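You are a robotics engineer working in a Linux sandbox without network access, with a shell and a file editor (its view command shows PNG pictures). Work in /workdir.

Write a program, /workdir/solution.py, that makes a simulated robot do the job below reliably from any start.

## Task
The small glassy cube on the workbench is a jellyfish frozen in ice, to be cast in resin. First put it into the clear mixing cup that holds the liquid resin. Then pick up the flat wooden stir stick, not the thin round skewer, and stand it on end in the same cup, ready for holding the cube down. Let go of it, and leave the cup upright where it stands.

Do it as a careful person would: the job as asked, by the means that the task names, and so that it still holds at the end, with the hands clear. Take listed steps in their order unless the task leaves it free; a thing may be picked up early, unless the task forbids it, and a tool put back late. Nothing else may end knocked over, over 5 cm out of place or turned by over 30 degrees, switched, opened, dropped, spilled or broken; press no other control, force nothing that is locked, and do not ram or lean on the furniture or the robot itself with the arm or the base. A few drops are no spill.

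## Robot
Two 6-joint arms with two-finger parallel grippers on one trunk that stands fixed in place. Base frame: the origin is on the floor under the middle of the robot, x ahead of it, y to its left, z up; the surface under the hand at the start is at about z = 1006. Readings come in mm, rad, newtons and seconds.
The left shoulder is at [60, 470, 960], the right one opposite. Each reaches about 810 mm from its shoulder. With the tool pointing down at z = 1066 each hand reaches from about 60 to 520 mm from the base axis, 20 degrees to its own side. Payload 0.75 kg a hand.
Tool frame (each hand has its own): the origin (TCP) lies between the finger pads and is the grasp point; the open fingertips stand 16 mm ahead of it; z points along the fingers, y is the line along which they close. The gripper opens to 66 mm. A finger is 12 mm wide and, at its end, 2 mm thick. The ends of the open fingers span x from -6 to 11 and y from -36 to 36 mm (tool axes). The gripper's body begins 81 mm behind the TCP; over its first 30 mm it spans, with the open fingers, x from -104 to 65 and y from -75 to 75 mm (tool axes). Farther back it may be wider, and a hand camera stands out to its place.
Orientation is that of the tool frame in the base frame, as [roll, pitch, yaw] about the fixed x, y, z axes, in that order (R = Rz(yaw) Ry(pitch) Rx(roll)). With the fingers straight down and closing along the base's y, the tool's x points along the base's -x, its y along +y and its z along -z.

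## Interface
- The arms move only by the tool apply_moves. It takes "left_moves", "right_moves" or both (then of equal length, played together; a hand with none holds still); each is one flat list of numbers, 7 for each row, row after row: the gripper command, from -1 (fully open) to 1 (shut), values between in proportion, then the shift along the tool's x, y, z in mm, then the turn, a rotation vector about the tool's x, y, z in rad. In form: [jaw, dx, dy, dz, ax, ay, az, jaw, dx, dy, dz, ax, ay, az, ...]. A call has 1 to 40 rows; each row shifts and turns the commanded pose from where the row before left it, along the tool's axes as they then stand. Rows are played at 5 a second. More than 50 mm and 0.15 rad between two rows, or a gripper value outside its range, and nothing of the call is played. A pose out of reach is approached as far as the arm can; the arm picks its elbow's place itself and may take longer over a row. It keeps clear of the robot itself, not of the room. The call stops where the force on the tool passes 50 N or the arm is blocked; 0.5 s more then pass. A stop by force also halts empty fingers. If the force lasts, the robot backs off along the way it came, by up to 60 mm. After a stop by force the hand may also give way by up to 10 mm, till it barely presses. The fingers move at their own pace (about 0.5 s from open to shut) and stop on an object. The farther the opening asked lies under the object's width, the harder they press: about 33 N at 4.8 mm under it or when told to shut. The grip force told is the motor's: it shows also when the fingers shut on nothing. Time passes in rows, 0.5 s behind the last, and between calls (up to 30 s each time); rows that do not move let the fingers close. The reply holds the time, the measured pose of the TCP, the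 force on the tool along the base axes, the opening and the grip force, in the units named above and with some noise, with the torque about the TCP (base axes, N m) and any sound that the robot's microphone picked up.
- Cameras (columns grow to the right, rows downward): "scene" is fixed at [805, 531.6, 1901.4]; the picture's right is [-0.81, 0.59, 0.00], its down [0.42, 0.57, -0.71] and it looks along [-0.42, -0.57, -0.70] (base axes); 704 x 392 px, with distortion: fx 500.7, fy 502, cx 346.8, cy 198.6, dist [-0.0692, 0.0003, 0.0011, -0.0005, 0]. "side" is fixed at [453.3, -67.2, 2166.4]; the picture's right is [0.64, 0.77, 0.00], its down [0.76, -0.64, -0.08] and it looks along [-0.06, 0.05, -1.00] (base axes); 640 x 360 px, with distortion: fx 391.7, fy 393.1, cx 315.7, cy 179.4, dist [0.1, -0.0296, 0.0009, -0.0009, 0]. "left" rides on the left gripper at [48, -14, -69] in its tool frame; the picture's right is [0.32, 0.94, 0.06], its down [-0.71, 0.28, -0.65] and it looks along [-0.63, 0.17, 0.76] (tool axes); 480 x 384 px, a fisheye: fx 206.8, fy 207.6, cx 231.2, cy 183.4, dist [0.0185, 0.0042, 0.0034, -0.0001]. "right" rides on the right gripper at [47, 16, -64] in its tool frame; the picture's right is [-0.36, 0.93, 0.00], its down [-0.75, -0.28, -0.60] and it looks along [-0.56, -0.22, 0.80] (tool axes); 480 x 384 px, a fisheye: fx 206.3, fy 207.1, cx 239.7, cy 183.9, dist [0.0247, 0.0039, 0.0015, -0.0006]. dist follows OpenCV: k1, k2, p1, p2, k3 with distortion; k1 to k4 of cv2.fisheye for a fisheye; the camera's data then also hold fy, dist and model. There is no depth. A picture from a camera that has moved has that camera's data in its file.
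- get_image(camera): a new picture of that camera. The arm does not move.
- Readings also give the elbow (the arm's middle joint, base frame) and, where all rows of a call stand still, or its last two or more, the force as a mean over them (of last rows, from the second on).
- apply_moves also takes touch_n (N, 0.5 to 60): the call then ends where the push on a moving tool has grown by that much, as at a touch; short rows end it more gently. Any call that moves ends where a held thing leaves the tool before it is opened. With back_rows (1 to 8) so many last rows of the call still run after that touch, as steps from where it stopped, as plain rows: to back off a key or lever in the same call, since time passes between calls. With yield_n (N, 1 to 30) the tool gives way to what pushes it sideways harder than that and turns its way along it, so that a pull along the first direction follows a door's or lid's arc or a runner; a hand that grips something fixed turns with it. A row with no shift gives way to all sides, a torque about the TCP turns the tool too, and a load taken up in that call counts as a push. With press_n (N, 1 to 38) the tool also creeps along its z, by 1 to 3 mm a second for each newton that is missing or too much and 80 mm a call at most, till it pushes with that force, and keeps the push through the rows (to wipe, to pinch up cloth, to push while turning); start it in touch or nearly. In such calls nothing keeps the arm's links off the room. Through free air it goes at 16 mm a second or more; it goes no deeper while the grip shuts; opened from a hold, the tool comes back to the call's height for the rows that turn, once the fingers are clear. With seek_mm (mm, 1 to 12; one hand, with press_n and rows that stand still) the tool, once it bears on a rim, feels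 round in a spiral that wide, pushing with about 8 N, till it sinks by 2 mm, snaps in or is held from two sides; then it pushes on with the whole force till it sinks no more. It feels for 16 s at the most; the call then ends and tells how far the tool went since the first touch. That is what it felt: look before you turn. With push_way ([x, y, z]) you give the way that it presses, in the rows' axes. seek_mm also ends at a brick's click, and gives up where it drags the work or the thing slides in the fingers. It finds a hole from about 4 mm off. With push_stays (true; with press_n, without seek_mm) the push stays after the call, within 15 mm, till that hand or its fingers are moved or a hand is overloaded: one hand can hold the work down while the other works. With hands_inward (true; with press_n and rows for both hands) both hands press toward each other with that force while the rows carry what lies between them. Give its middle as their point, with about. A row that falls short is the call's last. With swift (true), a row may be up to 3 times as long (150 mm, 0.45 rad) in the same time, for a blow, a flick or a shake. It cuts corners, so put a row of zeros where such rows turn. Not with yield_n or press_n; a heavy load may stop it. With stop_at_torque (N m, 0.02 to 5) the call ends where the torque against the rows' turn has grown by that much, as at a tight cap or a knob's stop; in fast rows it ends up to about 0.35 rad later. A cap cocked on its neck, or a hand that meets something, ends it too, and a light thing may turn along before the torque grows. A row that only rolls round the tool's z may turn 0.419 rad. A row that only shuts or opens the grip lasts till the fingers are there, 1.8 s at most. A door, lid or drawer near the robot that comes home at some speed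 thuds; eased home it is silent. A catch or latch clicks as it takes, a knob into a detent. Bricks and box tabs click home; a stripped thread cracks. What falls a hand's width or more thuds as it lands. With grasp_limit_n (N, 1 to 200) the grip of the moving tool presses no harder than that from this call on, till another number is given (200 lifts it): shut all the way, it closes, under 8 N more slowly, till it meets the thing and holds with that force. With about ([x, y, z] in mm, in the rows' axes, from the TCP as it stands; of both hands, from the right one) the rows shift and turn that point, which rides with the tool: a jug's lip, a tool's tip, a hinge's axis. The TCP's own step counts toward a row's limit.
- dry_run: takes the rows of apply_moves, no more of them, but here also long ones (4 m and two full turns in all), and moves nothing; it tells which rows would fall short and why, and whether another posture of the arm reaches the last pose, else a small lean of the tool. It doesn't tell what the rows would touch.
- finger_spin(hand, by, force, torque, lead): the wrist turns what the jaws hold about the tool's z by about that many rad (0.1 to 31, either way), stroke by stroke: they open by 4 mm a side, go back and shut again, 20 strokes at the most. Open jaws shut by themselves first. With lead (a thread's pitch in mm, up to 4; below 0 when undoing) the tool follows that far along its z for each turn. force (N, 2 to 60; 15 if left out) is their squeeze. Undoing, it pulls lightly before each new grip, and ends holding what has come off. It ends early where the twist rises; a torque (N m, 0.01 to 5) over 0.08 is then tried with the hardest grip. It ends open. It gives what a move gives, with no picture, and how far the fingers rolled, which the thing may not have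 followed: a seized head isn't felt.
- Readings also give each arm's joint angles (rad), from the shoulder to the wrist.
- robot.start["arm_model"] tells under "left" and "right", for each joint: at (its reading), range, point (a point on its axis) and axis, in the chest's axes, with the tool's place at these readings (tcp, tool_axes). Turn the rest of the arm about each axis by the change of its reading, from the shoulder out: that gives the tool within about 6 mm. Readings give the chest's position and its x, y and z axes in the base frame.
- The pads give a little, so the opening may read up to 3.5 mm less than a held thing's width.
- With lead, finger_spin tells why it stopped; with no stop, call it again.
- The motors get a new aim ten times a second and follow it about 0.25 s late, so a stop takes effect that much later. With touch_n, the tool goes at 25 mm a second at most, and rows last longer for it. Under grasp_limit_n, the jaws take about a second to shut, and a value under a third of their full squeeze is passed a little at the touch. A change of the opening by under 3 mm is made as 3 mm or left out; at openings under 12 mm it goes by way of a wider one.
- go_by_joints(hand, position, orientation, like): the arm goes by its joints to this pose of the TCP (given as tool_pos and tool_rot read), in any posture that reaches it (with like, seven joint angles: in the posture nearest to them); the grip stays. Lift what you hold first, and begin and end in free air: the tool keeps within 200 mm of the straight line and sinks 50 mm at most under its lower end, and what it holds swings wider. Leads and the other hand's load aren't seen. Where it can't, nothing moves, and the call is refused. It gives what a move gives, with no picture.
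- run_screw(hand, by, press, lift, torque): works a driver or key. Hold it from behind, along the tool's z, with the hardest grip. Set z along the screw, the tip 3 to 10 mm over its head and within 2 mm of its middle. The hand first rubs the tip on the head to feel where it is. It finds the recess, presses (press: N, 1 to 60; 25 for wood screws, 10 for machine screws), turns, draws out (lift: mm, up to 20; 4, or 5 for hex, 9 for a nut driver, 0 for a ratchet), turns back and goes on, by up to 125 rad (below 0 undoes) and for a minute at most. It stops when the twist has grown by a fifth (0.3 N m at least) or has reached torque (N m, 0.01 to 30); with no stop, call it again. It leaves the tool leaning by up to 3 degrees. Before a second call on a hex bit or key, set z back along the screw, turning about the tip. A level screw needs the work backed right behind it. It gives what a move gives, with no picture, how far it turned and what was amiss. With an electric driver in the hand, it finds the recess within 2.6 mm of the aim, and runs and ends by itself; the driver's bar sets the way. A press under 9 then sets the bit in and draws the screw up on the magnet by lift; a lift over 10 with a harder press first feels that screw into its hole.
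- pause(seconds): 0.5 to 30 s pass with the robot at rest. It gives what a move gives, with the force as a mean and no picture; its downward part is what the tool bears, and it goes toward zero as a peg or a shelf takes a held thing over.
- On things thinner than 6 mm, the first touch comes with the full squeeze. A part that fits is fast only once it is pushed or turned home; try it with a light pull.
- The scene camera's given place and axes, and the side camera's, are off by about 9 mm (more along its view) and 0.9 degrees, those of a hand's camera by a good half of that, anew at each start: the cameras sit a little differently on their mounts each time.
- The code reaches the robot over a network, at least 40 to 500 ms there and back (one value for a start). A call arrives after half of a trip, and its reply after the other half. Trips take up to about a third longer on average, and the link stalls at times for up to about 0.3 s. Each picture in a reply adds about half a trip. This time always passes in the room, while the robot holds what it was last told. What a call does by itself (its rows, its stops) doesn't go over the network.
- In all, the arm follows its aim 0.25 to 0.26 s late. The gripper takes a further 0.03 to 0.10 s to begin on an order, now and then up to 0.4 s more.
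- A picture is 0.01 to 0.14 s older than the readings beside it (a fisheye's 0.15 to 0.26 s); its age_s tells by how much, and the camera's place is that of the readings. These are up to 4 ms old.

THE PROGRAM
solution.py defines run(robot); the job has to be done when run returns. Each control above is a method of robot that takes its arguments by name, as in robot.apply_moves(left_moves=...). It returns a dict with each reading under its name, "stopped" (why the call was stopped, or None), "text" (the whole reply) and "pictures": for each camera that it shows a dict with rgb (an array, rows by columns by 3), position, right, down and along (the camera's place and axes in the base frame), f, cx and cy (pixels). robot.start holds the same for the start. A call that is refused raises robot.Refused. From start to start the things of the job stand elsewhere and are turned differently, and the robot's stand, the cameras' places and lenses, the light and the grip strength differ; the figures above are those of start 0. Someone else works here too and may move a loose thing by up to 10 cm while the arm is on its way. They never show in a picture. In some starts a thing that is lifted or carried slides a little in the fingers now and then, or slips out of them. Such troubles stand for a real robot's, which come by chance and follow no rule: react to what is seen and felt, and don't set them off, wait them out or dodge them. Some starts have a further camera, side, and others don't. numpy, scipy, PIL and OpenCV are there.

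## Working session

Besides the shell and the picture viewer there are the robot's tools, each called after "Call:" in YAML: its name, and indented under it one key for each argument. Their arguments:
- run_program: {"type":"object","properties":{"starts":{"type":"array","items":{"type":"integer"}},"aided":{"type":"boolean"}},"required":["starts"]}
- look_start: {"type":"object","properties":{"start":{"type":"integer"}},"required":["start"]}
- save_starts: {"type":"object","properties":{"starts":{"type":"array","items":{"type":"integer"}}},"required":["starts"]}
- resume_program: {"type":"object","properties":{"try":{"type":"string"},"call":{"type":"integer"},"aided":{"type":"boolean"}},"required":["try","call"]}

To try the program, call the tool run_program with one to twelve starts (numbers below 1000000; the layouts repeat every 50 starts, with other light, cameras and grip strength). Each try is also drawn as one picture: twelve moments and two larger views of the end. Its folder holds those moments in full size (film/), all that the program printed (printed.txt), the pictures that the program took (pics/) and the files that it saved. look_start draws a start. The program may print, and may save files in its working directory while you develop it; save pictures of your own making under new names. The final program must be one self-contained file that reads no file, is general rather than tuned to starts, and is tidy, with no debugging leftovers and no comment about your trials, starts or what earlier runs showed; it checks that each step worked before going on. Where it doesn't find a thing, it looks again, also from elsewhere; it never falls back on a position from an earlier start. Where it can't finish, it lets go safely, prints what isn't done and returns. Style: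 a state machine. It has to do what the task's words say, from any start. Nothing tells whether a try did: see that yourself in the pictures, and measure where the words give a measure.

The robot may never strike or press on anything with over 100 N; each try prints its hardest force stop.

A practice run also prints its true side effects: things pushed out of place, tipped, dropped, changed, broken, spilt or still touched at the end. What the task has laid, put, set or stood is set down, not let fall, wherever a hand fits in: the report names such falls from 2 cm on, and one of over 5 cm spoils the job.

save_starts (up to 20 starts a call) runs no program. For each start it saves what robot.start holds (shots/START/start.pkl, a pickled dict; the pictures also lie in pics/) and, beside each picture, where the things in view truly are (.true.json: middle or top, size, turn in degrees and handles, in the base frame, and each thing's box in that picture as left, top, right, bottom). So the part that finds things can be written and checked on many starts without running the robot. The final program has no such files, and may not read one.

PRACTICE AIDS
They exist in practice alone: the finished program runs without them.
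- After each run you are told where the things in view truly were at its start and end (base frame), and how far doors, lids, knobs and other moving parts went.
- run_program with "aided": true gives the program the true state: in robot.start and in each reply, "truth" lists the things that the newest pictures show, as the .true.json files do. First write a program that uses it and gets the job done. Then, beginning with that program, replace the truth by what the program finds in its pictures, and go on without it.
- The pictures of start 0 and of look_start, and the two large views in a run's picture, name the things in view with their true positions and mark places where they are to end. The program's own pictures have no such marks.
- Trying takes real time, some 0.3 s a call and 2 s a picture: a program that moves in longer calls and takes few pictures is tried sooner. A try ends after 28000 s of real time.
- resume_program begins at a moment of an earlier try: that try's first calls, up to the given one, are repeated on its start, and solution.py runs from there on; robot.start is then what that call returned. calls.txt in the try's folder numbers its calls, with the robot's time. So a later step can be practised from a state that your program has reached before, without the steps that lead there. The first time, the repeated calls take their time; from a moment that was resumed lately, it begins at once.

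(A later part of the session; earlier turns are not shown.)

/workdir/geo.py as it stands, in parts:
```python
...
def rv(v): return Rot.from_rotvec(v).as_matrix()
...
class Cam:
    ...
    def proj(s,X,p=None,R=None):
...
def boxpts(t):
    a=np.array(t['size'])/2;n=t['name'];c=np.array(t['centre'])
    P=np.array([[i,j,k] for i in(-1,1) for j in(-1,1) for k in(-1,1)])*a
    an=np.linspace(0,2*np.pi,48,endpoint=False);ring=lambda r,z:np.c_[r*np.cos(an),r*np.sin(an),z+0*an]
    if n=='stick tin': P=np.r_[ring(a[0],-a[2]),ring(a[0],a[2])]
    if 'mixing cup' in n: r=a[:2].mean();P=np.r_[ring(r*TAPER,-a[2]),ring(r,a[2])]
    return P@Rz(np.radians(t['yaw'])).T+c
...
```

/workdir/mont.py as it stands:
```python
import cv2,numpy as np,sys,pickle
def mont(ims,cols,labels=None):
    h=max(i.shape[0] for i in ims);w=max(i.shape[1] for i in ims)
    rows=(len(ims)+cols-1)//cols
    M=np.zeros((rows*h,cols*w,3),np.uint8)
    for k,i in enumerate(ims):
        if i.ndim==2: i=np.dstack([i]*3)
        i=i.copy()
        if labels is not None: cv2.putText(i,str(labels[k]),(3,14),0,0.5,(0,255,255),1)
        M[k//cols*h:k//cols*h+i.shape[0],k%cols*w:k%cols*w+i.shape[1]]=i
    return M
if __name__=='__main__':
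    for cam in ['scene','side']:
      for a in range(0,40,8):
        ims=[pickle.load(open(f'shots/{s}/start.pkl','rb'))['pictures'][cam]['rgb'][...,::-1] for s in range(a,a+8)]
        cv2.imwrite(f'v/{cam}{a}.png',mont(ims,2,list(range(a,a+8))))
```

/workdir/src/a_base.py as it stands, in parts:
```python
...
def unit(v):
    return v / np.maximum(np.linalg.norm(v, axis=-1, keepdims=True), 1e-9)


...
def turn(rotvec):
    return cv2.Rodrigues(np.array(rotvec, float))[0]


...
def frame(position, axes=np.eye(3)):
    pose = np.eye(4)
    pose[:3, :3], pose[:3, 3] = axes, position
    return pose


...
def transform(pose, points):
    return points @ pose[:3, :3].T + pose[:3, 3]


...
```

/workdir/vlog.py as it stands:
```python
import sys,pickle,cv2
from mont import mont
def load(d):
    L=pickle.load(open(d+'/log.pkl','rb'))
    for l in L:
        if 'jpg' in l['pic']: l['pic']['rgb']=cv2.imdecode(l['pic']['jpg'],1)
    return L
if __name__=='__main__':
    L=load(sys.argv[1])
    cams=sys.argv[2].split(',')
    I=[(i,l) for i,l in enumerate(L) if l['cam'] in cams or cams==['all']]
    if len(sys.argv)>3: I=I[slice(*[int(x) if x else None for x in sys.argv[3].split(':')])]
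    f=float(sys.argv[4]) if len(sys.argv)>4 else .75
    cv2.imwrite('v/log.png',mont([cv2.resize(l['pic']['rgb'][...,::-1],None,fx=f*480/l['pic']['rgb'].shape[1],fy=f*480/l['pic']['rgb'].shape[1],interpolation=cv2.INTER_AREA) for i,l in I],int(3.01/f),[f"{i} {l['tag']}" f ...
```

View /workdir/v/a.png

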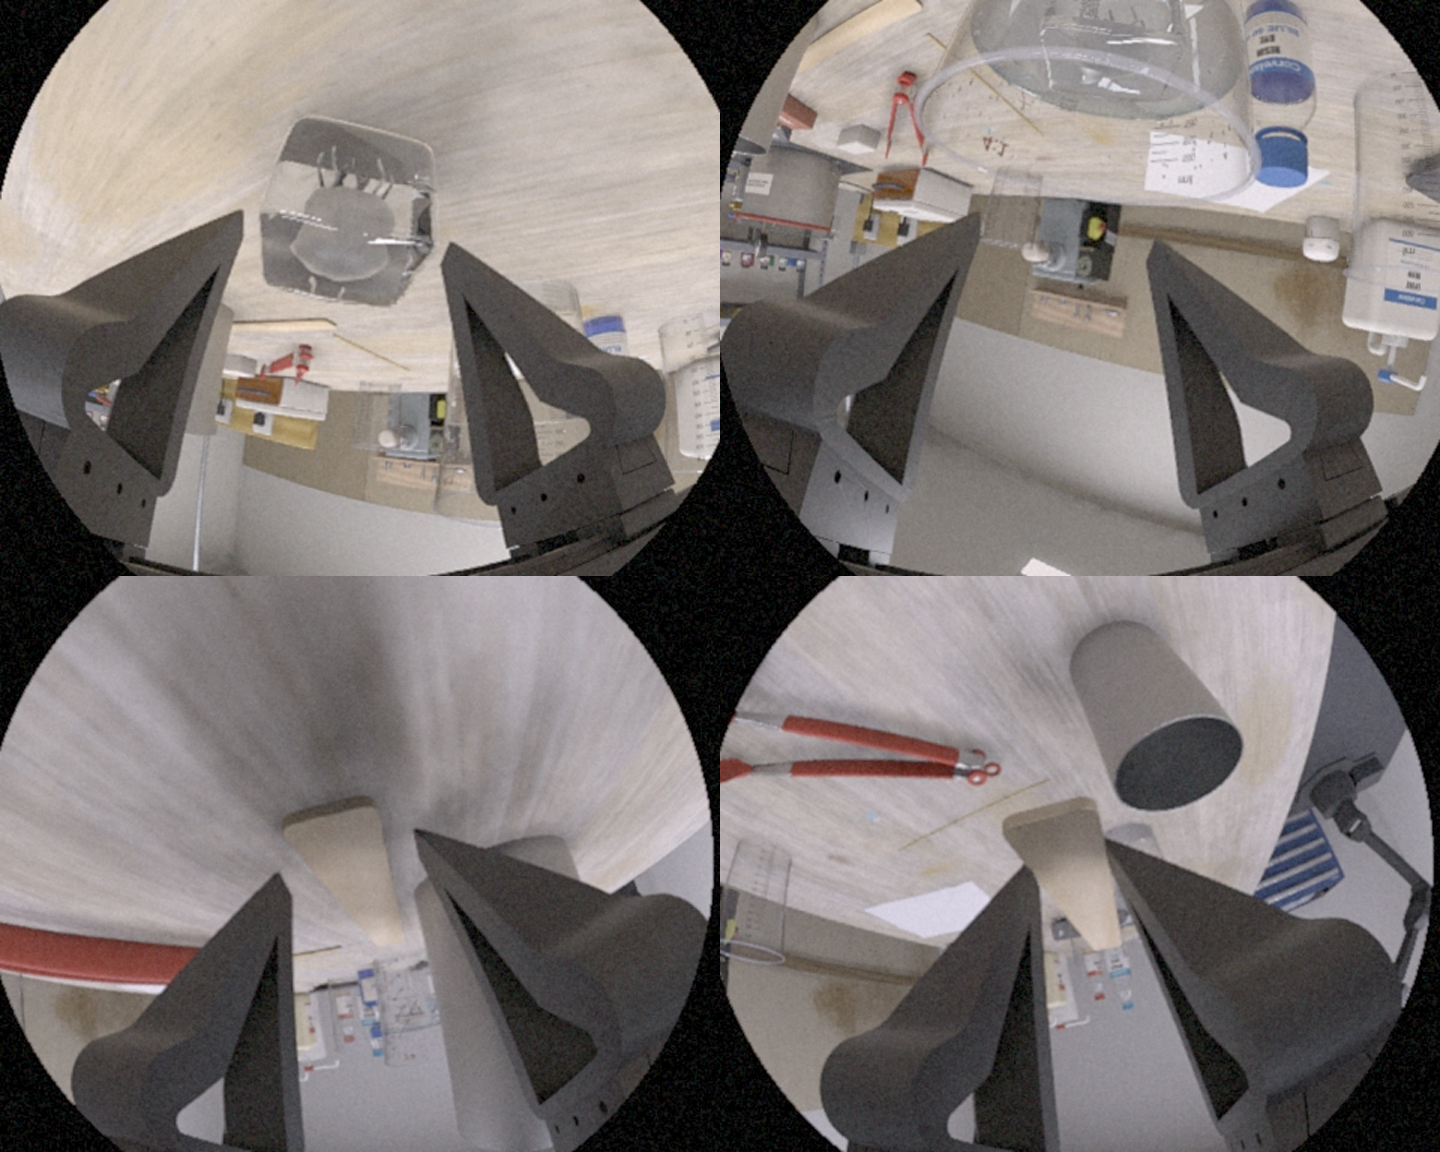

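Call:
save_starts:
  starts: [150,151,152,153,154,155,156,157,158,159,160,161,162,163,164,165,166,167,168,169]

```text
shots/150: start.pkl, pics/000_scene.true.json, pics/000_right.true.json, pics/000_left.true.json, pics/000_side.true.json
shots/151: start.pkl, pics/000_scene.true.json, pics/000_right.true.json, pics/000_left.true.json, pics/000_side.true.json
shots/152: start.pkl, pics/000_scene.true.json, pics/000_right.true.json, pics/000_left.true.json, pics/000_side.true.json
shots/153: start.pkl, pics/000_scene.true.json, pics/000_right.true.json, pics/000_left.true.json, pics/000_side.true.json
shots/154: start.pkl, pics/000_scene.true.json, pics/000_right.true.json, pics/000_left.true.json, pics/000_side.true.json
shots/155: start.pkl, pics/000_scene.true.json, pics/000_right.true.json, pics/000_left.true.json, pics/000_side.true.json
shots/156: start.pkl, pics/000_scene.true.json, pics/000_right.true.json, pics/000_left.true.json, pics/000_side.true.json
shots/157: start.pkl, pics/000_scene.true.json, pics/000_right.true.json, pics/000_left.true.json, pics/000_side.true.json
shots/158: start.pkl, pics/000_scene.true.json, pics/000_right.true.json, pics/000_left.true.json, pics/000_side.true.json
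shots/159: start.pkl, pics/000_scene.true.json, pics/000_right.true.json, pics/000_left.true.json, pics/000_side.true.json
shots/160: start.pkl, pics/000_scene.true.json, pics/000_right.true.json, pics/000_left.true.json, pics/000_side.true.json
shots/161: start.pkl, pics/000_scene.true.json, pics/000_right.true.json, pics/000_left.true.json, pics/000_side.true.json
shots/162: start.pkl, pics/000_scene.true.json, pics/000_right.true.json, pics/000_left.true.json, pics/000_side.true.json
shots/163: start.pkl, pics/000_scene.true.json, pics/000_right.true.json, pics/000_left.true.json, pics/000_side.true.json
shots/164: start.pkl, pics/000_scene.true.json, pics/000_right.true.json, pics/000_left.true.json, pics/000_side.true.json
shots/165: start.pkl, pics/000_scene.true.json, pics/000_right.true.json, pics/000_left.true.json, pics/000_side.true.json
shots/166: start.pkl, pics/000_scene.true.json, pics/000_right.true.json, pics/000_left.true.json, pics/000_side.true.json
shots/167: start.pkl, pics/000_scene.true.json, pics/000_right.true.json, pics/000_left.true.json, pics/000_side.true.json
shots/168: start.pkl, pics/000_scene.true.json, pics/000_right.true.json, pics/000_left.true.json, pics/000_side.true.json
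shots/169: start.pkl, pics/000_scene.true.json, pics/000_right.true.json, pics/000_left.true.json, pics/000_side.true.json
```

Call:
save_starts:
  starts: [170,171,172,173,174,175,176,177,178,179,180,181,182,183,184,185,186,187,188,189]

```text
shots/170: start.pkl, pics/000_scene.true.json, pics/000_right.true.json, pics/000_left.true.json, pics/000_side.true.json
shots/171: start.pkl, pics/000_scene.true.json, pics/000_right.true.json, pics/000_left.true.json, pics/000_side.true.json
shots/172: start.pkl, pics/000_scene.true.json, pics/000_right.true.json, pics/000_left.true.json, pics/000_side.true.json
shots/173: start.pkl, pics/000_scene.true.json, pics/000_right.true.json, pics/000_left.true.json, pics/000_side.true.json
shots/174: start.pkl, pics/000_scene.true.json, pics/000_right.true.json, pics/000_left.true.json, pics/000_side.true.json
shots/175: start.pkl, pics/000_scene.true.json, pics/000_right.true.json, pics/000_left.true.json, pics/000_side.true.json
shots/176: start.pkl, pics/000_scene.true.json, pics/000_right.true.json, pics/000_left.true.json, pics/000_side.true.json
shots/177: start.pkl, pics/000_scene.true.json, pics/000_right.true.json, pics/000_left.true.json, pics/000_side.true.json
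shots/178: start.pkl, pics/000_scene.true.json, pics/000_right.true.json, pics/000_left.true.json, pics/000_side.true.json
shots/179: start.pkl, pics/000_scene.true.json, pics/000_right.true.json, pics/000_left.true.json, pics/000_side.true.json
shots/180: start.pkl, pics/000_scene.true.json, pics/000_right.true.json, pics/000_left.true.json, pics/000_side.true.json
shots/181: start.pkl, pics/000_scene.true.json, pics/000_right.true.json, pics/000_left.true.json, pics/000_side.true.json
shots/182: start.pkl, pics/000_scene.true.json, pics/000_right.true.json, pics/000_left.true.json, pics/000_side.true.json
shots/183: start.pkl, pics/000_scene.true.json, pics/000_right.true.json, pics/000_left.true.json, pics/000_side.true.json
shots/184: start.pkl, pics/000_scene.true.json, pics/000_right.true.json, pics/000_left.true.json, pics/000_side.true.json
shots/185: start.pkl, pics/000_scene.true.json, pics/000_right.true.json, pics/000_left.true.json, pics/000_side.true.json
shots/186: start.pkl, pics/000_scene.true.json, pics/000_right.true.json, pics/000_left.true.json, pics/000_side.true.json
shots/187: start.pkl, pics/000_scene.true.json, pics/000_right.true.json, pics/000_left.true.json, pics/000_side.true.json
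shots/188: start.pkl, pics/000_scene.true.json, pics/000_right.true.json, pics/000_left.true.json, pics/000_side.true.json
shots/189: start.pkl, pics/000_scene.true.json, pics/000_right.true.json, pics/000_left.true.json, pics/000_side.true.json
```

```bash
cd /workdir && ls shots | wc -l && du -sh shots runs && df -h . | tail -1 && free -m
```

```text
100
376M	shots
1.6G	runs
/dev/vda        252G  3.5G   78G   5% /
               total        used        free      shared  buff/cache   available
Mem:            3983         366        3614          13         233        3617
Swap:              0           0           0
```

```bash
cd /workdir && cat > fitstart.py <<'E'
from geo import *
import os,collections
USE=('stick tin','mixing cup','stir stick','jellyfish ice cube','sanding block','spare mixing cup','bamboo skewer','blue dye bottle cap','blue dye bottle')
def pts(t):
    if 'bottle' in t['name']: return boxpts(dict(t,name='stick tin'))
    return boxpts(t)
out={};R=collections.defaultdict(list);N=collections.Counter();D=collections.defaultdict(list)
for s in sorted(map(int,os.listdir('shots'))):
    st=pickle.load(open(f'shots/{s}/start.pkl','rb'))
    for c,p in st['pictures'].items():
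        cam=Cam(p);T=json.load(open(f'shots/{s}/pics/000_{c}.true.json'))['things']
        for t in T: N[t['name']]+=1
        T=[t for t in T if t['name'] in USE and 'box' in t and t['box'][0]>0 and t['box'][1]>0 and t['box'][2]<cam.w-1 and t['box'][3]<cam.h-1]
        if len(T)<2 or cam.fish: continue
        P=[pts(t) for t in T];B=np.array([t['box'] for t in T],float)
        def d(x):
            U=[cam.proj(q,cam.p+x[:3],rv(x[3:])@cam.R) for q in P]
            return np.array([np.r_[u.min(0),u.max(0)] for u in U])-B
        def f(x):
            e=d(x);return np.r_[((e[:,:2]+e[:,2:])/2/.35).ravel(),x[:3]/7,x[3:]/.01]
        r=least_squares(f,np.zeros(6),loss='soft_l1',x_scale=[7]*3+[.01]*3)
        out[s,c]=r.x;D[c].append(np.r_[r.x[:3]@cam.R,np.degrees(r.x[3:]@cam.R)])
        for t,e in zip(T,d(r.x)): R[t['name']].append(e)
np.set_printoptions(precision=2,suppress=True)
for k,v in R.items(): v=np.array(v);print(k,len(v),np.median(v,0),1.48*np.median(abs(v-np.median(v,0)),0),(abs(v).max(1)>4).mean())
for k,v in D.items(): print(k,len(v),np.mean(v,0),np.std(v,0))
print(N);pickle.dump(out,open('fixedcams.pkl','wb'))
E
python fitstart.py
```

```text
jellyfish ice cube 200 [-0.98 -1.18  0.95  1.34] [0.5  0.58 0.54 0.67] 0.0
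mixing cup 196 [ 1.29  1.07 -1.24 -1.34] [0.48 0.37 0.44 0.4 ] 0.0
stir stick 200 [-0.46 -0.49  0.54  0.52] [0.43 0.54 0.63 0.6 ] 0.04
sanding block 171 [-0.97 -0.99  0.89  0.95] [0.56 0.58 0.55 0.65] 0.06432748538011696
stick tin 168 [ 0.04  0.11 -0.08 -0.13] [0.42 0.39 0.32 0.35] 0.017857142857142856
blue dye bottle cap 56 [0.05 0.16 0.08 0.25] [0.43 0.33 0.38 0.4 ] 0.0
blue dye bottle 30 [-0.74 -7.77  1.99  0.83] [0.58 3.25 2.28 0.6 ] 0.8333333333333334
bamboo skewer 33 [-0.44 -0.23  0.56  0.62] [0.55 0.35 0.4  0.51] 0.0
spare mixing cup 14 [ 1.65  1.65 -1.69 -1.51] [0.28 0.63 0.52 1.11] 0.0
scene 100 [ 0.04 -1.8  -1.27 -0.12 -0.01 -0.  ] [5.2  4.36 8.24 0.45 0.52 0.47]
side 100 [ 0.04 -0.9  -0.37 -0.08 -0.01 -0.  ] [3.41 3.27 5.66 0.27 0.3  0.3 ]
Counter({'sanding block': 472, 'jellyfish ice cube': 400, 'mixing cup': 400, 'stir stick': 400, 'stick tin': 336, 'kitchen scale tare button': 144, 'ice cube mould': 144, 'hard felt polishing block': 128, 'blue dye bottle cap': 124, 'kitchen scale': 116, 'measuring beaker': 104, 'tongs': 96, 'bamboo skewer': 84, 'vent valve': 64, 'blue dye bottle': 64, 'spare mixing cup': 56, 'vacuum chamber lid': 52, 'pump valve': 28, 'distilled water bottle cap': 16, 'distilled water bottle': 8})
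```

```bash
cd /workdir && cat > fing1.py <<'E'
from geo import *
from vlog import load
from mont import mont
out=[]
for d in sorted(glob.glob('runs/*/log.pkl')):
    d=d[:-8]
    if not '009'<=d[5:8]<='013': continue
    L=load(d)
    for a in('left','right'):
        G={}
        for l in L:
            if l['cam']==a:
                w=l['read'][a+'_gripper_width'];k=[k for k in G if abs(k-w)<.5];G.setdefault(k[0] if k else w,[]).append(l)
        for w,g in G.items():
            g=list({tuple(np.round(np.array(l['read'][a+'_tool_pos'])/8)):l for l in g}.values())
            if len(g)<4: continue
            I=np.array([np.log(cv2.GaussianBlur(l['pic']['rgb'].astype('f4').mean(2),(0,0),.7)+8) for l in g])
            p=dict(g[0]['pic']);p.pop('jpg')
            out.append(dict(run=d,arm=a,w=np.mean([l['read'][a+'_gripper_width'] for l in g]),n=len(g),mean=np.exp(I).mean(0),pic=p,read=g[0]['read'],force=g[0]['read'][a+'_finger_force']))
pickle.dump(out,open('fing.pkl','wb'));print(len(out))
cv2.imwrite('v/a.png',mont([cv2.resize(np.clip(o['mean']*1.5,0,255).astype('u1'),None,fx=.6,fy=.6) for o in out[20:40]],5,[f"{o['w']:.0f} {o['n']}" for o in out[20:40]]))
E
python fing1.py
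```

```text
188
```

View /workdir/v/a.png

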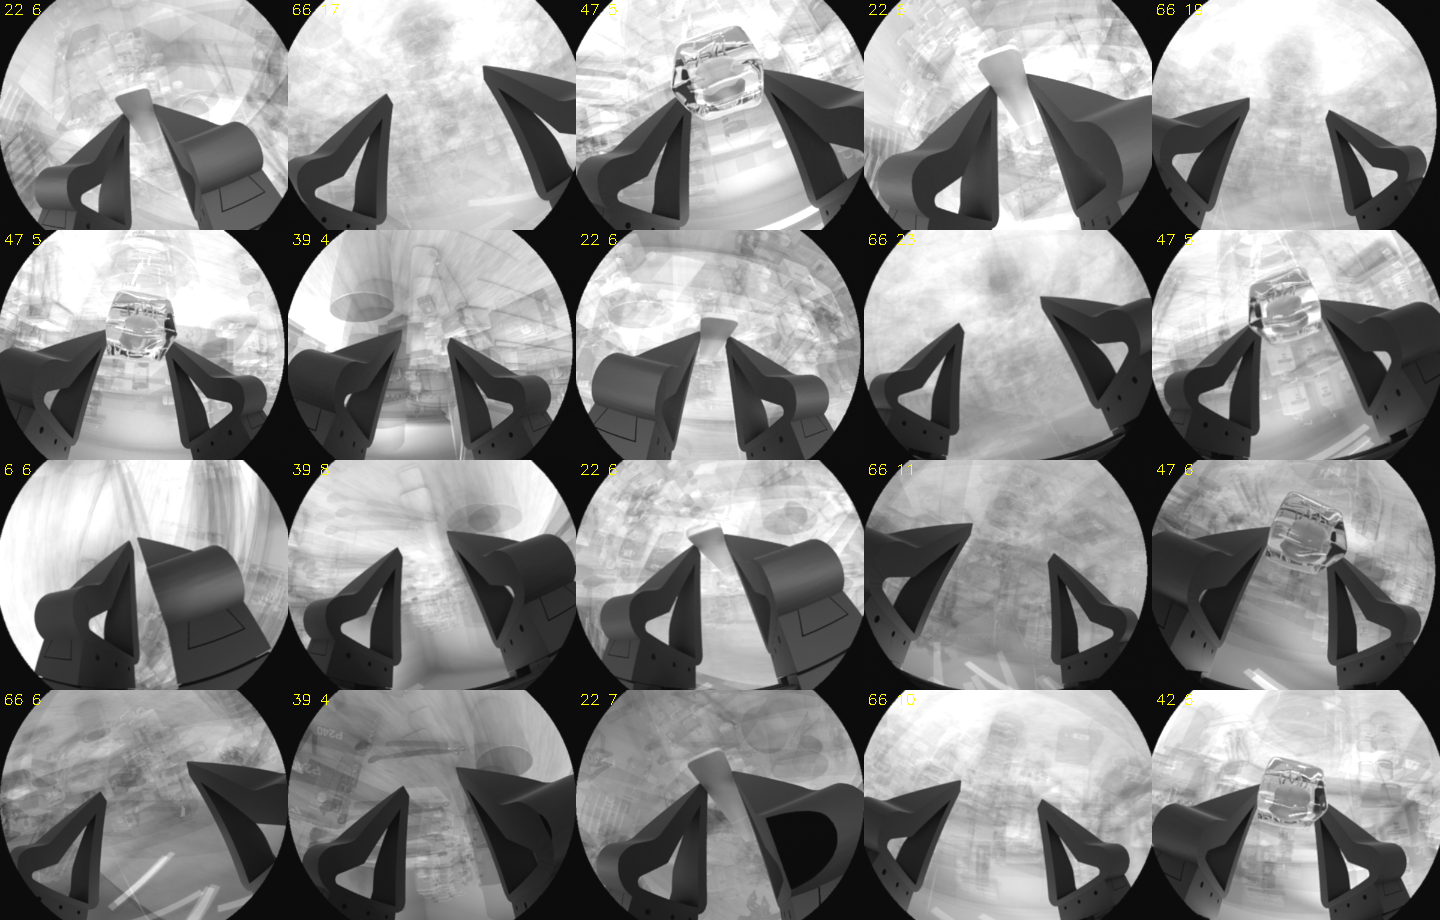

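```bash
cd /workdir && cat > src/c1_view.py <<'E'
# ---------------------------------------------------------------- pictures

class Lens:
    """A camera's model. Points are in the camera's frame: right, down, along."""

    def __init__(self, picture):
        self.focal = np.array([picture["f"], picture.get("fy", picture["f"])])
        self.centre = np.array([picture["cx"], picture["cy"]])
        self.distortion = picture.get("dist", np.zeros(5))
        self.fisheye = picture.get("model") == "fisheye"
        self.extent = np.array(picture["rgb"].shape[1::-1])

    def project(self, points):
        if self.fisheye:
            radius = np.hypot(points[:, 0], points[:, 1]) + 1e-9
            angle = np.arctan2(radius, points[:, 2])
            gain = np.polyval([*self.distortion[::-1], 1], np.minimum(angle, 1.5) ** 2)
            return points[:, :2] * (angle * gain / radius)[:, None] * self.focal + self.centre
        k1, k2, p1, p2, k3 = self.distortion
        flat = np.clip(points[:, :2] / np.maximum(points[:, 2:], 1), -5, 5)
        square = np.minimum((flat ** 2).sum(1), 1.5)
        gain = np.polyval([k3, k2, k1, 1], square) + 2 * flat @ [p2, p1]
        return (flat * gain[:, None] + np.outer(square, [p2, p1])) * self.focal + self.centre

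    def outline(self, points, spacing=3.0):
        """Weights that mix a convex body's corners into points all round its silhouette."""
        rays, nearness = unit(points), 1 / np.linalg.norm(points, axis=1)
        axis = unit(rays.mean(0))
        for _ in range(12):
            widest = rays[np.argmin(rays @ axis)]
            if widest @ axis > 0.15:
                break
            axis = unit(axis + 0.15 * widest)
        right = unit(np.array([axis[2], 0, -axis[0]]))
        flat = rays @ np.c_[right, np.cross(axis, right)] / np.maximum(rays @ axis, 0.02)[:, None]
        hull = cv2.convexHull(np.float32(100 * flat), returnPoints=False).ravel()
        hull = np.r_[hull, hull[0]]
        marks = np.r_[0, np.cumsum(np.linalg.norm(np.diff(rays[hull], axis=0), axis=1))]
        count = int(np.clip(marks[-1] * self.focal[0] / spacing, 16, 160))
        along = np.interp((np.arange(count) + 0.5) / count * marks[-1], marks, np.arange(len(hull)))
        weights = np.zeros((count, len(points)))
        weights[np.arange(count), hull[along.astype(int)]] = 1 - along % 1
        weights[np.arange(count), hull[along.astype(int) + 1]] += along % 1
        return weights * nearness / (weights @ nearness)[:, None]


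def outward_normals(pixels):
    tangents = np.roll(pixels, -1, 0) - np.roll(pixels, 1, 0)
    return unit(tangents[:, ::-1] * [1, -1])


E
cat > lib.py <<'E'
import glob as _g
for _f in ['a_base','b_arm','c1_view']: exec(open(f'/workdir/src/{_f}.py').read())
import pickle,json,glob,os,sys,time
cv2.setNumThreads(1);np.set_printoptions(precision=2,suppress=True,linewidth=170)
def campose(p):
    u,_,v=np.linalg.svd(np.array([p['right'],p['down'],p['along']],float).T);return frame(p['position'],u@v)
def reading(r,a): return frame(r[a+'_tool_pos'],Rotation.from_euler('xyz',r[a+'_tool_rot']).as_matrix())
def motion(x): return frame(x[:3],turn(x[3:]))
inv=np.linalg.inv
def sample(im,U): return cv2.remap(im,np.float32(U[...,0]),np.float32(U[...,1]),cv2.INTER_LINEAR,borderMode=cv2.BORDER_REPLICATE)
def draw(im,U,col,f=1): cv2.polylines(im,[np.int32(np.clip((U+.5)*f-.5,-2000,4000)*16)],True,col,1,cv2.LINE_AA,4)
E
cat > fing2.py <<'E'
from lib import *
from mont import mont
F=pickle.load(open('fing.pkl','rb'))
# a0 a1 t0 (tip), b0 b1 t1 (back 40), y0, y1, ztip
g0=np.array([-3,7,2,-15.4,22.5,16,0,0,16.]);gs=np.array([2,2,1,4,4,4,1,1,.05])
def wedge(g,w,s):
    return np.array([[x,s*(w/2+y),g[8]] for x in g[:2] for y in(g[6],g[2])]+[[x,s*(w/2+y),-24] for x in g[3:5] for y in(g[7],g[5])])
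keys=sorted({(int(o['run'].split('start')[1]),o['arm']) for o in F});M=np.zeros((len(keys),6));g=g0.copy();ms=np.array([3,3,3,.006,.006,.006])
for o in F:
    o['k']=keys.index((int(o['run'].split('start')[1]),o['arm']));o['lens']=Lens(o['pic']);o['B']=inv(reading(o['read'],o['arm']))@campose(o['pic']);o['im']=o['mean'].astype('f4')
def pts(o,s,g,m): return transform(inv(o['B']@motion(m)),wedge(g,o['w'],s))
# coarse: shift search on the open-finger means
for o in F:
    if o['w']<65: continue
    T=np.zeros((384,480),'f4')
    for s in(-1,1):
        P=pts(o,s,g,np.zeros(6));U=o['lens'].project(o['lens'].outline(P)@P);m=np.zeros((384,480),'u1');cv2.fillPoly(m,[np.int32(U)],1)
        tip=o['lens'].project(P[:4]).mean(0);yy,xx=np.mgrid[:384,:480];near=np.hypot(xx-tip[0],yy-tip[1])<60
        ring=cv2.dilate(m,np.ones((17,17),'u1'))-m;T+=near*(ring/(ring*near).sum()-m/(m*near).sum())
    c=cv2.matchTemplate(np.pad(np.log(o['im']),30,'edge'),T.astype('f4'),cv2.TM_CCORR);dy,dx=np.array(np.unravel_index(c.argmax(),c.shape))-30
    M[o['k'],:2]=-np.array([dx,dy])*92/o['lens'].focal
n=9+6*len(keys)
for it,R in enumerate([14,10,8,6,5,4,3,3,3,3]):
    A=np.diag(np.r_[1/gs**2,np.tile(1/ms**2,len(keys))]);b=-A@np.r_[g-g0,M.ravel()];E=[]
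    for o in F:
        if it<3 and o['w']<65 or o['force']>3: continue
        for s in(-1,1):
            m=M[o['k']];P=pts(o,s,g,m);W=o['lens'].outline(P,2);U=o['lens'].project(W@P);N=outward_normals(U);keep=(W@wedge(g,o['w'],s))[:,2]>-12
            W,U,N=W[keep],U[keep],N[keep];t=np.arange(-R-1,R+1.1,.25);pr=sample(o['im'],U[:,None]+t[:,None]*N[:,None]);d=pr[:,8:]-pr[:,:-8];e=t[4:-4][d.argmax(1)]
            x=np.r_[g,m];J=[]
            for i in range(15):
                y=x.copy();y[i]+=1e-4;J.append(((o['lens'].project(W@pts(o,s,y[:9],y[9:]))-U)*N).sum(1)/1e-4)
            J=np.array(J).T;w=1/(1+(e/(R/4))**2)*(d.max(1)>5);ix=np.r_[:9,9+6*o['k']:15+6*o['k']];A[np.ix_(ix,ix)]+=J.T*w@J;b[ix]+=J.T@(w*e);E.append(np.median(abs(e)))
    dx=np.linalg.solve(A,b);g+=dx[:9];M+=dx[9:].reshape(-1,6);print(R,np.percentile(E,[50,90,99]),g,M.mean(0)*[1,1,1,57,57,57],M.std(0)*[1,1,1,57,57,57])
pickle.dump(dict(zip(keys,M)),open('mounts.pkl','wb'))
ims=[]
for o in F[20:32]:
    im=np.dstack([np.clip(o['mean']*1.5,0,255).astype('u1')]*3)
    for s in(-1,1):
        P=pts(o,s,g,M[o['k']]);draw(im,o['lens'].project(o['lens'].outline(P)@P),(0,0,255))
    ims.append(im)
cv2.imwrite('v/a.png',mont(ims[:6],3))
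E
python fing2.py
```

```text
14 [ 3.    6.77 11.82] [ -0.28   8.81   4.7  -14.72  18.81  17.3   -0.06   3.56  15.99] [ 0.13  0.05  0.42  0.01  0.09 -0.06] [3.03 3.44 4.98 0.31 0.22 0.32]
10 [0.5  1.25 5.76] [ -0.11   9.23   2.35 -14.01  18.04  18.12  -0.41   3.3   15.99] [ 0.24 -0.02  0.55 -0.    0.05 -0.03] [3.05 3.48 5.65 0.23 0.15 0.43]
8 [0.25 0.25 2.88] [ -0.1    9.54   1.58 -13.55  18.21  17.46  -0.43   3.07  15.99] [ 0.27  0.    0.55  0.    0.04 -0.02] [3.07 3.47 5.8  0.22 0.13 0.46]
6 [0.25 0.75 2.95] [ -0.68   9.14   1.85 -14.78  17.35  18.94  -0.02   3.82  16.01] [ 0.37  0.5  -0.31 -0.03  0.01 -0.01] [3.02 3.54 5.92 0.21 0.22 0.46]
5 [0.25 0.33 2.25] [ -0.74   9.11   1.88 -14.92  17.24  19.16   0.03   3.91  16.01] [ 0.38  0.54 -0.39 -0.03  0.02 -0.01] [3.02 3.51 5.97 0.21 0.22 0.44]
4 [0.25 0.25 1.73] [ -0.71   9.13   1.87 -14.88  17.23  19.24   0.03   3.9   16.01] [ 0.4   0.5  -0.35 -0.02  0.02 -0.  ] [3.01 3.46 6.04 0.2  0.22 0.41]
3 [0.25 0.25 1.47] [ -0.69   9.15   1.86 -14.84  17.23  19.26   0.03   3.89  16.01] [ 0.41  0.47 -0.31 -0.02  0.02  0.  ] [3.01 3.42 6.07 0.19 0.21 0.38]
3 [0.25 0.25 1.7 ] [ -0.67   9.16   1.87 -14.84  17.23  19.28   0.02   3.89  16.01] [ 0.42  0.44 -0.27 -0.02  0.02  0.  ] [2.99 3.39 6.08 0.19 0.21 0.36]
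3 [0.25 0.25 1.5 ] [ -0.65   9.17   1.88 -14.81  17.24  19.28   0.02   3.88  16.01] [ 0.43  0.42 -0.25 -0.02  0.02  0.  ] [2.98 3.36 6.12 0.19 0.21 0.35]
3 [0.25 0.25 2.53] [ -0.64   9.19   1.88 -14.78  17.25  19.31   0.03   3.88  16.01] [ 0.45  0.37 -0.21 -0.02  0.02  0.01] [2.98 3.33 6.2  0.19 0.21 0.33]
```

View /workdir/v/a.png

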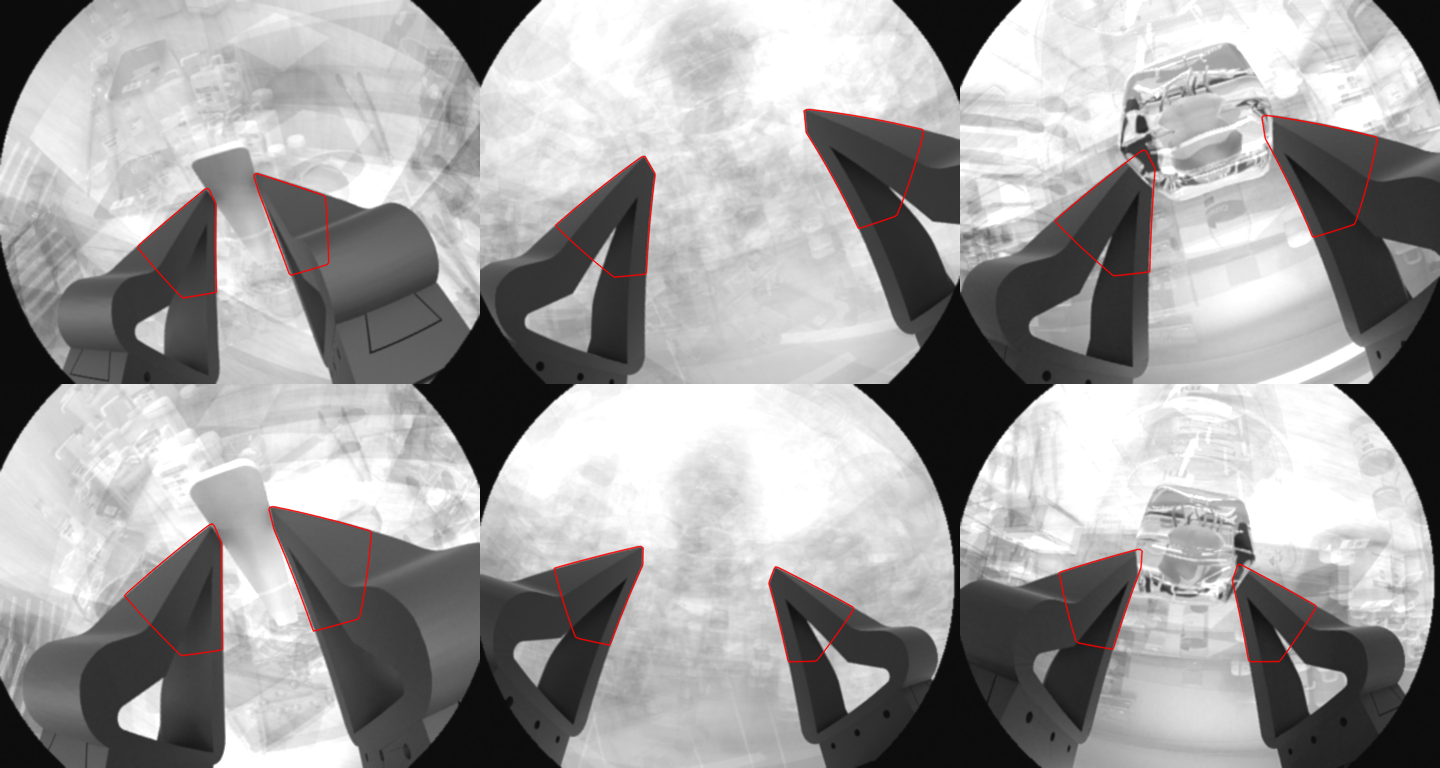

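```bash
cd /workdir
sed -i "s/,'blue dye bottle')/)/" fitstart.py && python fitstart.py >/dev/null && cat > clut.py <<'E'
from lib import *
import collections
U=collections.defaultdict(list);REF={}
def add(k,T):
    cup=[t for t in T if t['name']=='mixing cup']
    if cup:
        c=np.array(cup[0]['centre']);REF.setdefault(k,c)
        if abs(c-REF[k]).max()>2: print('differs',k,c-REF[k])
    for t in T:
        if 'size' in t and not any(u['name']==t['name'] and (np.linalg.norm(np.subtract(u['centre'],t['centre']))<40 or t['name'] not in('sanding block','spare mixing cup')) for u in U[k]): U[k].append(t)
for s in os.listdir('shots'): add(int(s)%50,json.load(open(f'shots/{s}/pics/000_scene.true.json'))['things'])
for d in sorted(glob.glob('runs/*/log.pkl')):
    if not '009'<=d[5:8]<='013': continue
    L=pickle.load(open(d,'rb'));k=int(d.split('start')[1][:-8])%50;add(k,L[0]['truth'])
    for l in L: add(k,[t for t in l['truth'] if t['name']!='mixing cup'])
pickle.dump(dict(U),open('layouts.pkl','wb'))
names=collections.Counter(t['name'] for u in U.values() for t in u);print(names)
for n in names: print(n,np.median([t['size'] for u in U.values() for t in u if t['name']==n],0),''.join(str(sum(t['name']==n for t in U[k])) for k in range(40)))
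E
python clut.py
```

```text
Counter({'sanding block': 75, 'spare mixing cup': 71, 'jellyfish ice cube': 40, 'mixing cup': 40, 'stir stick': 40, 'stick tin': 40, 'blue dye bottle cap': 39, 'bamboo skewer': 36, 'blue dye bottle': 36, 'hard felt polishing block': 35, 'tongs': 35, 'kitchen scale': 29, 'ice cube mould': 19, 'measuring beaker': 12, 'distilled water bottle cap': 4, 'kitchen timer': 3, 'distilled water bottle': 1})
jellyfish ice cube [47. 47. 39.] 1111111111111111111111111111111111111111
mixing cup [ 99.  97. 130.] 1111111111111111111111111111111111111111
stir stick [206.  23.   4.] 1111111111111111111111111111111111111111
stick tin [ 78.  78. 113.] 1111111111111111111111111111111111111111
sanding block [89. 43. 26.] 2222222222222222222222222222222222202201
hard felt polishing block [72. 41. 30.] 1111111110111111111111011111111111101100
tongs [266.  45.  30.] 1111111111111111111111111111111111100000
bamboo skewer [204.5   3.    3. ] 1111111111111111111111111111111111110000
blue dye bottle cap [25. 25. 16.] 1111111111111111111111111111111111111011
spare mixing cup [ 99.  98. 127.] 2222222222222222222222222222222222200100
blue dye bottle [ 36.  36. 103.] 1111111111111111111111111111111111100001
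measuring beaker [52. 51. 67.] 1000010000001001000100001010011000101010
ice cube mould [56. 56. 49.] 1110010100011001001110001010110000101110
kitchen scale [176. 228.  19.] 1110010111001111111111111010111110101100
distilled water bottle cap [32.5 32.5 15. ] 0000010000001001000000000000010000000000
kitchen timer [58. 58. 34.] 0000000001000000011000000000000000000000
distilled water bottle [ 65.  65. 199.] 0000000000000000000100000000000000000000
```

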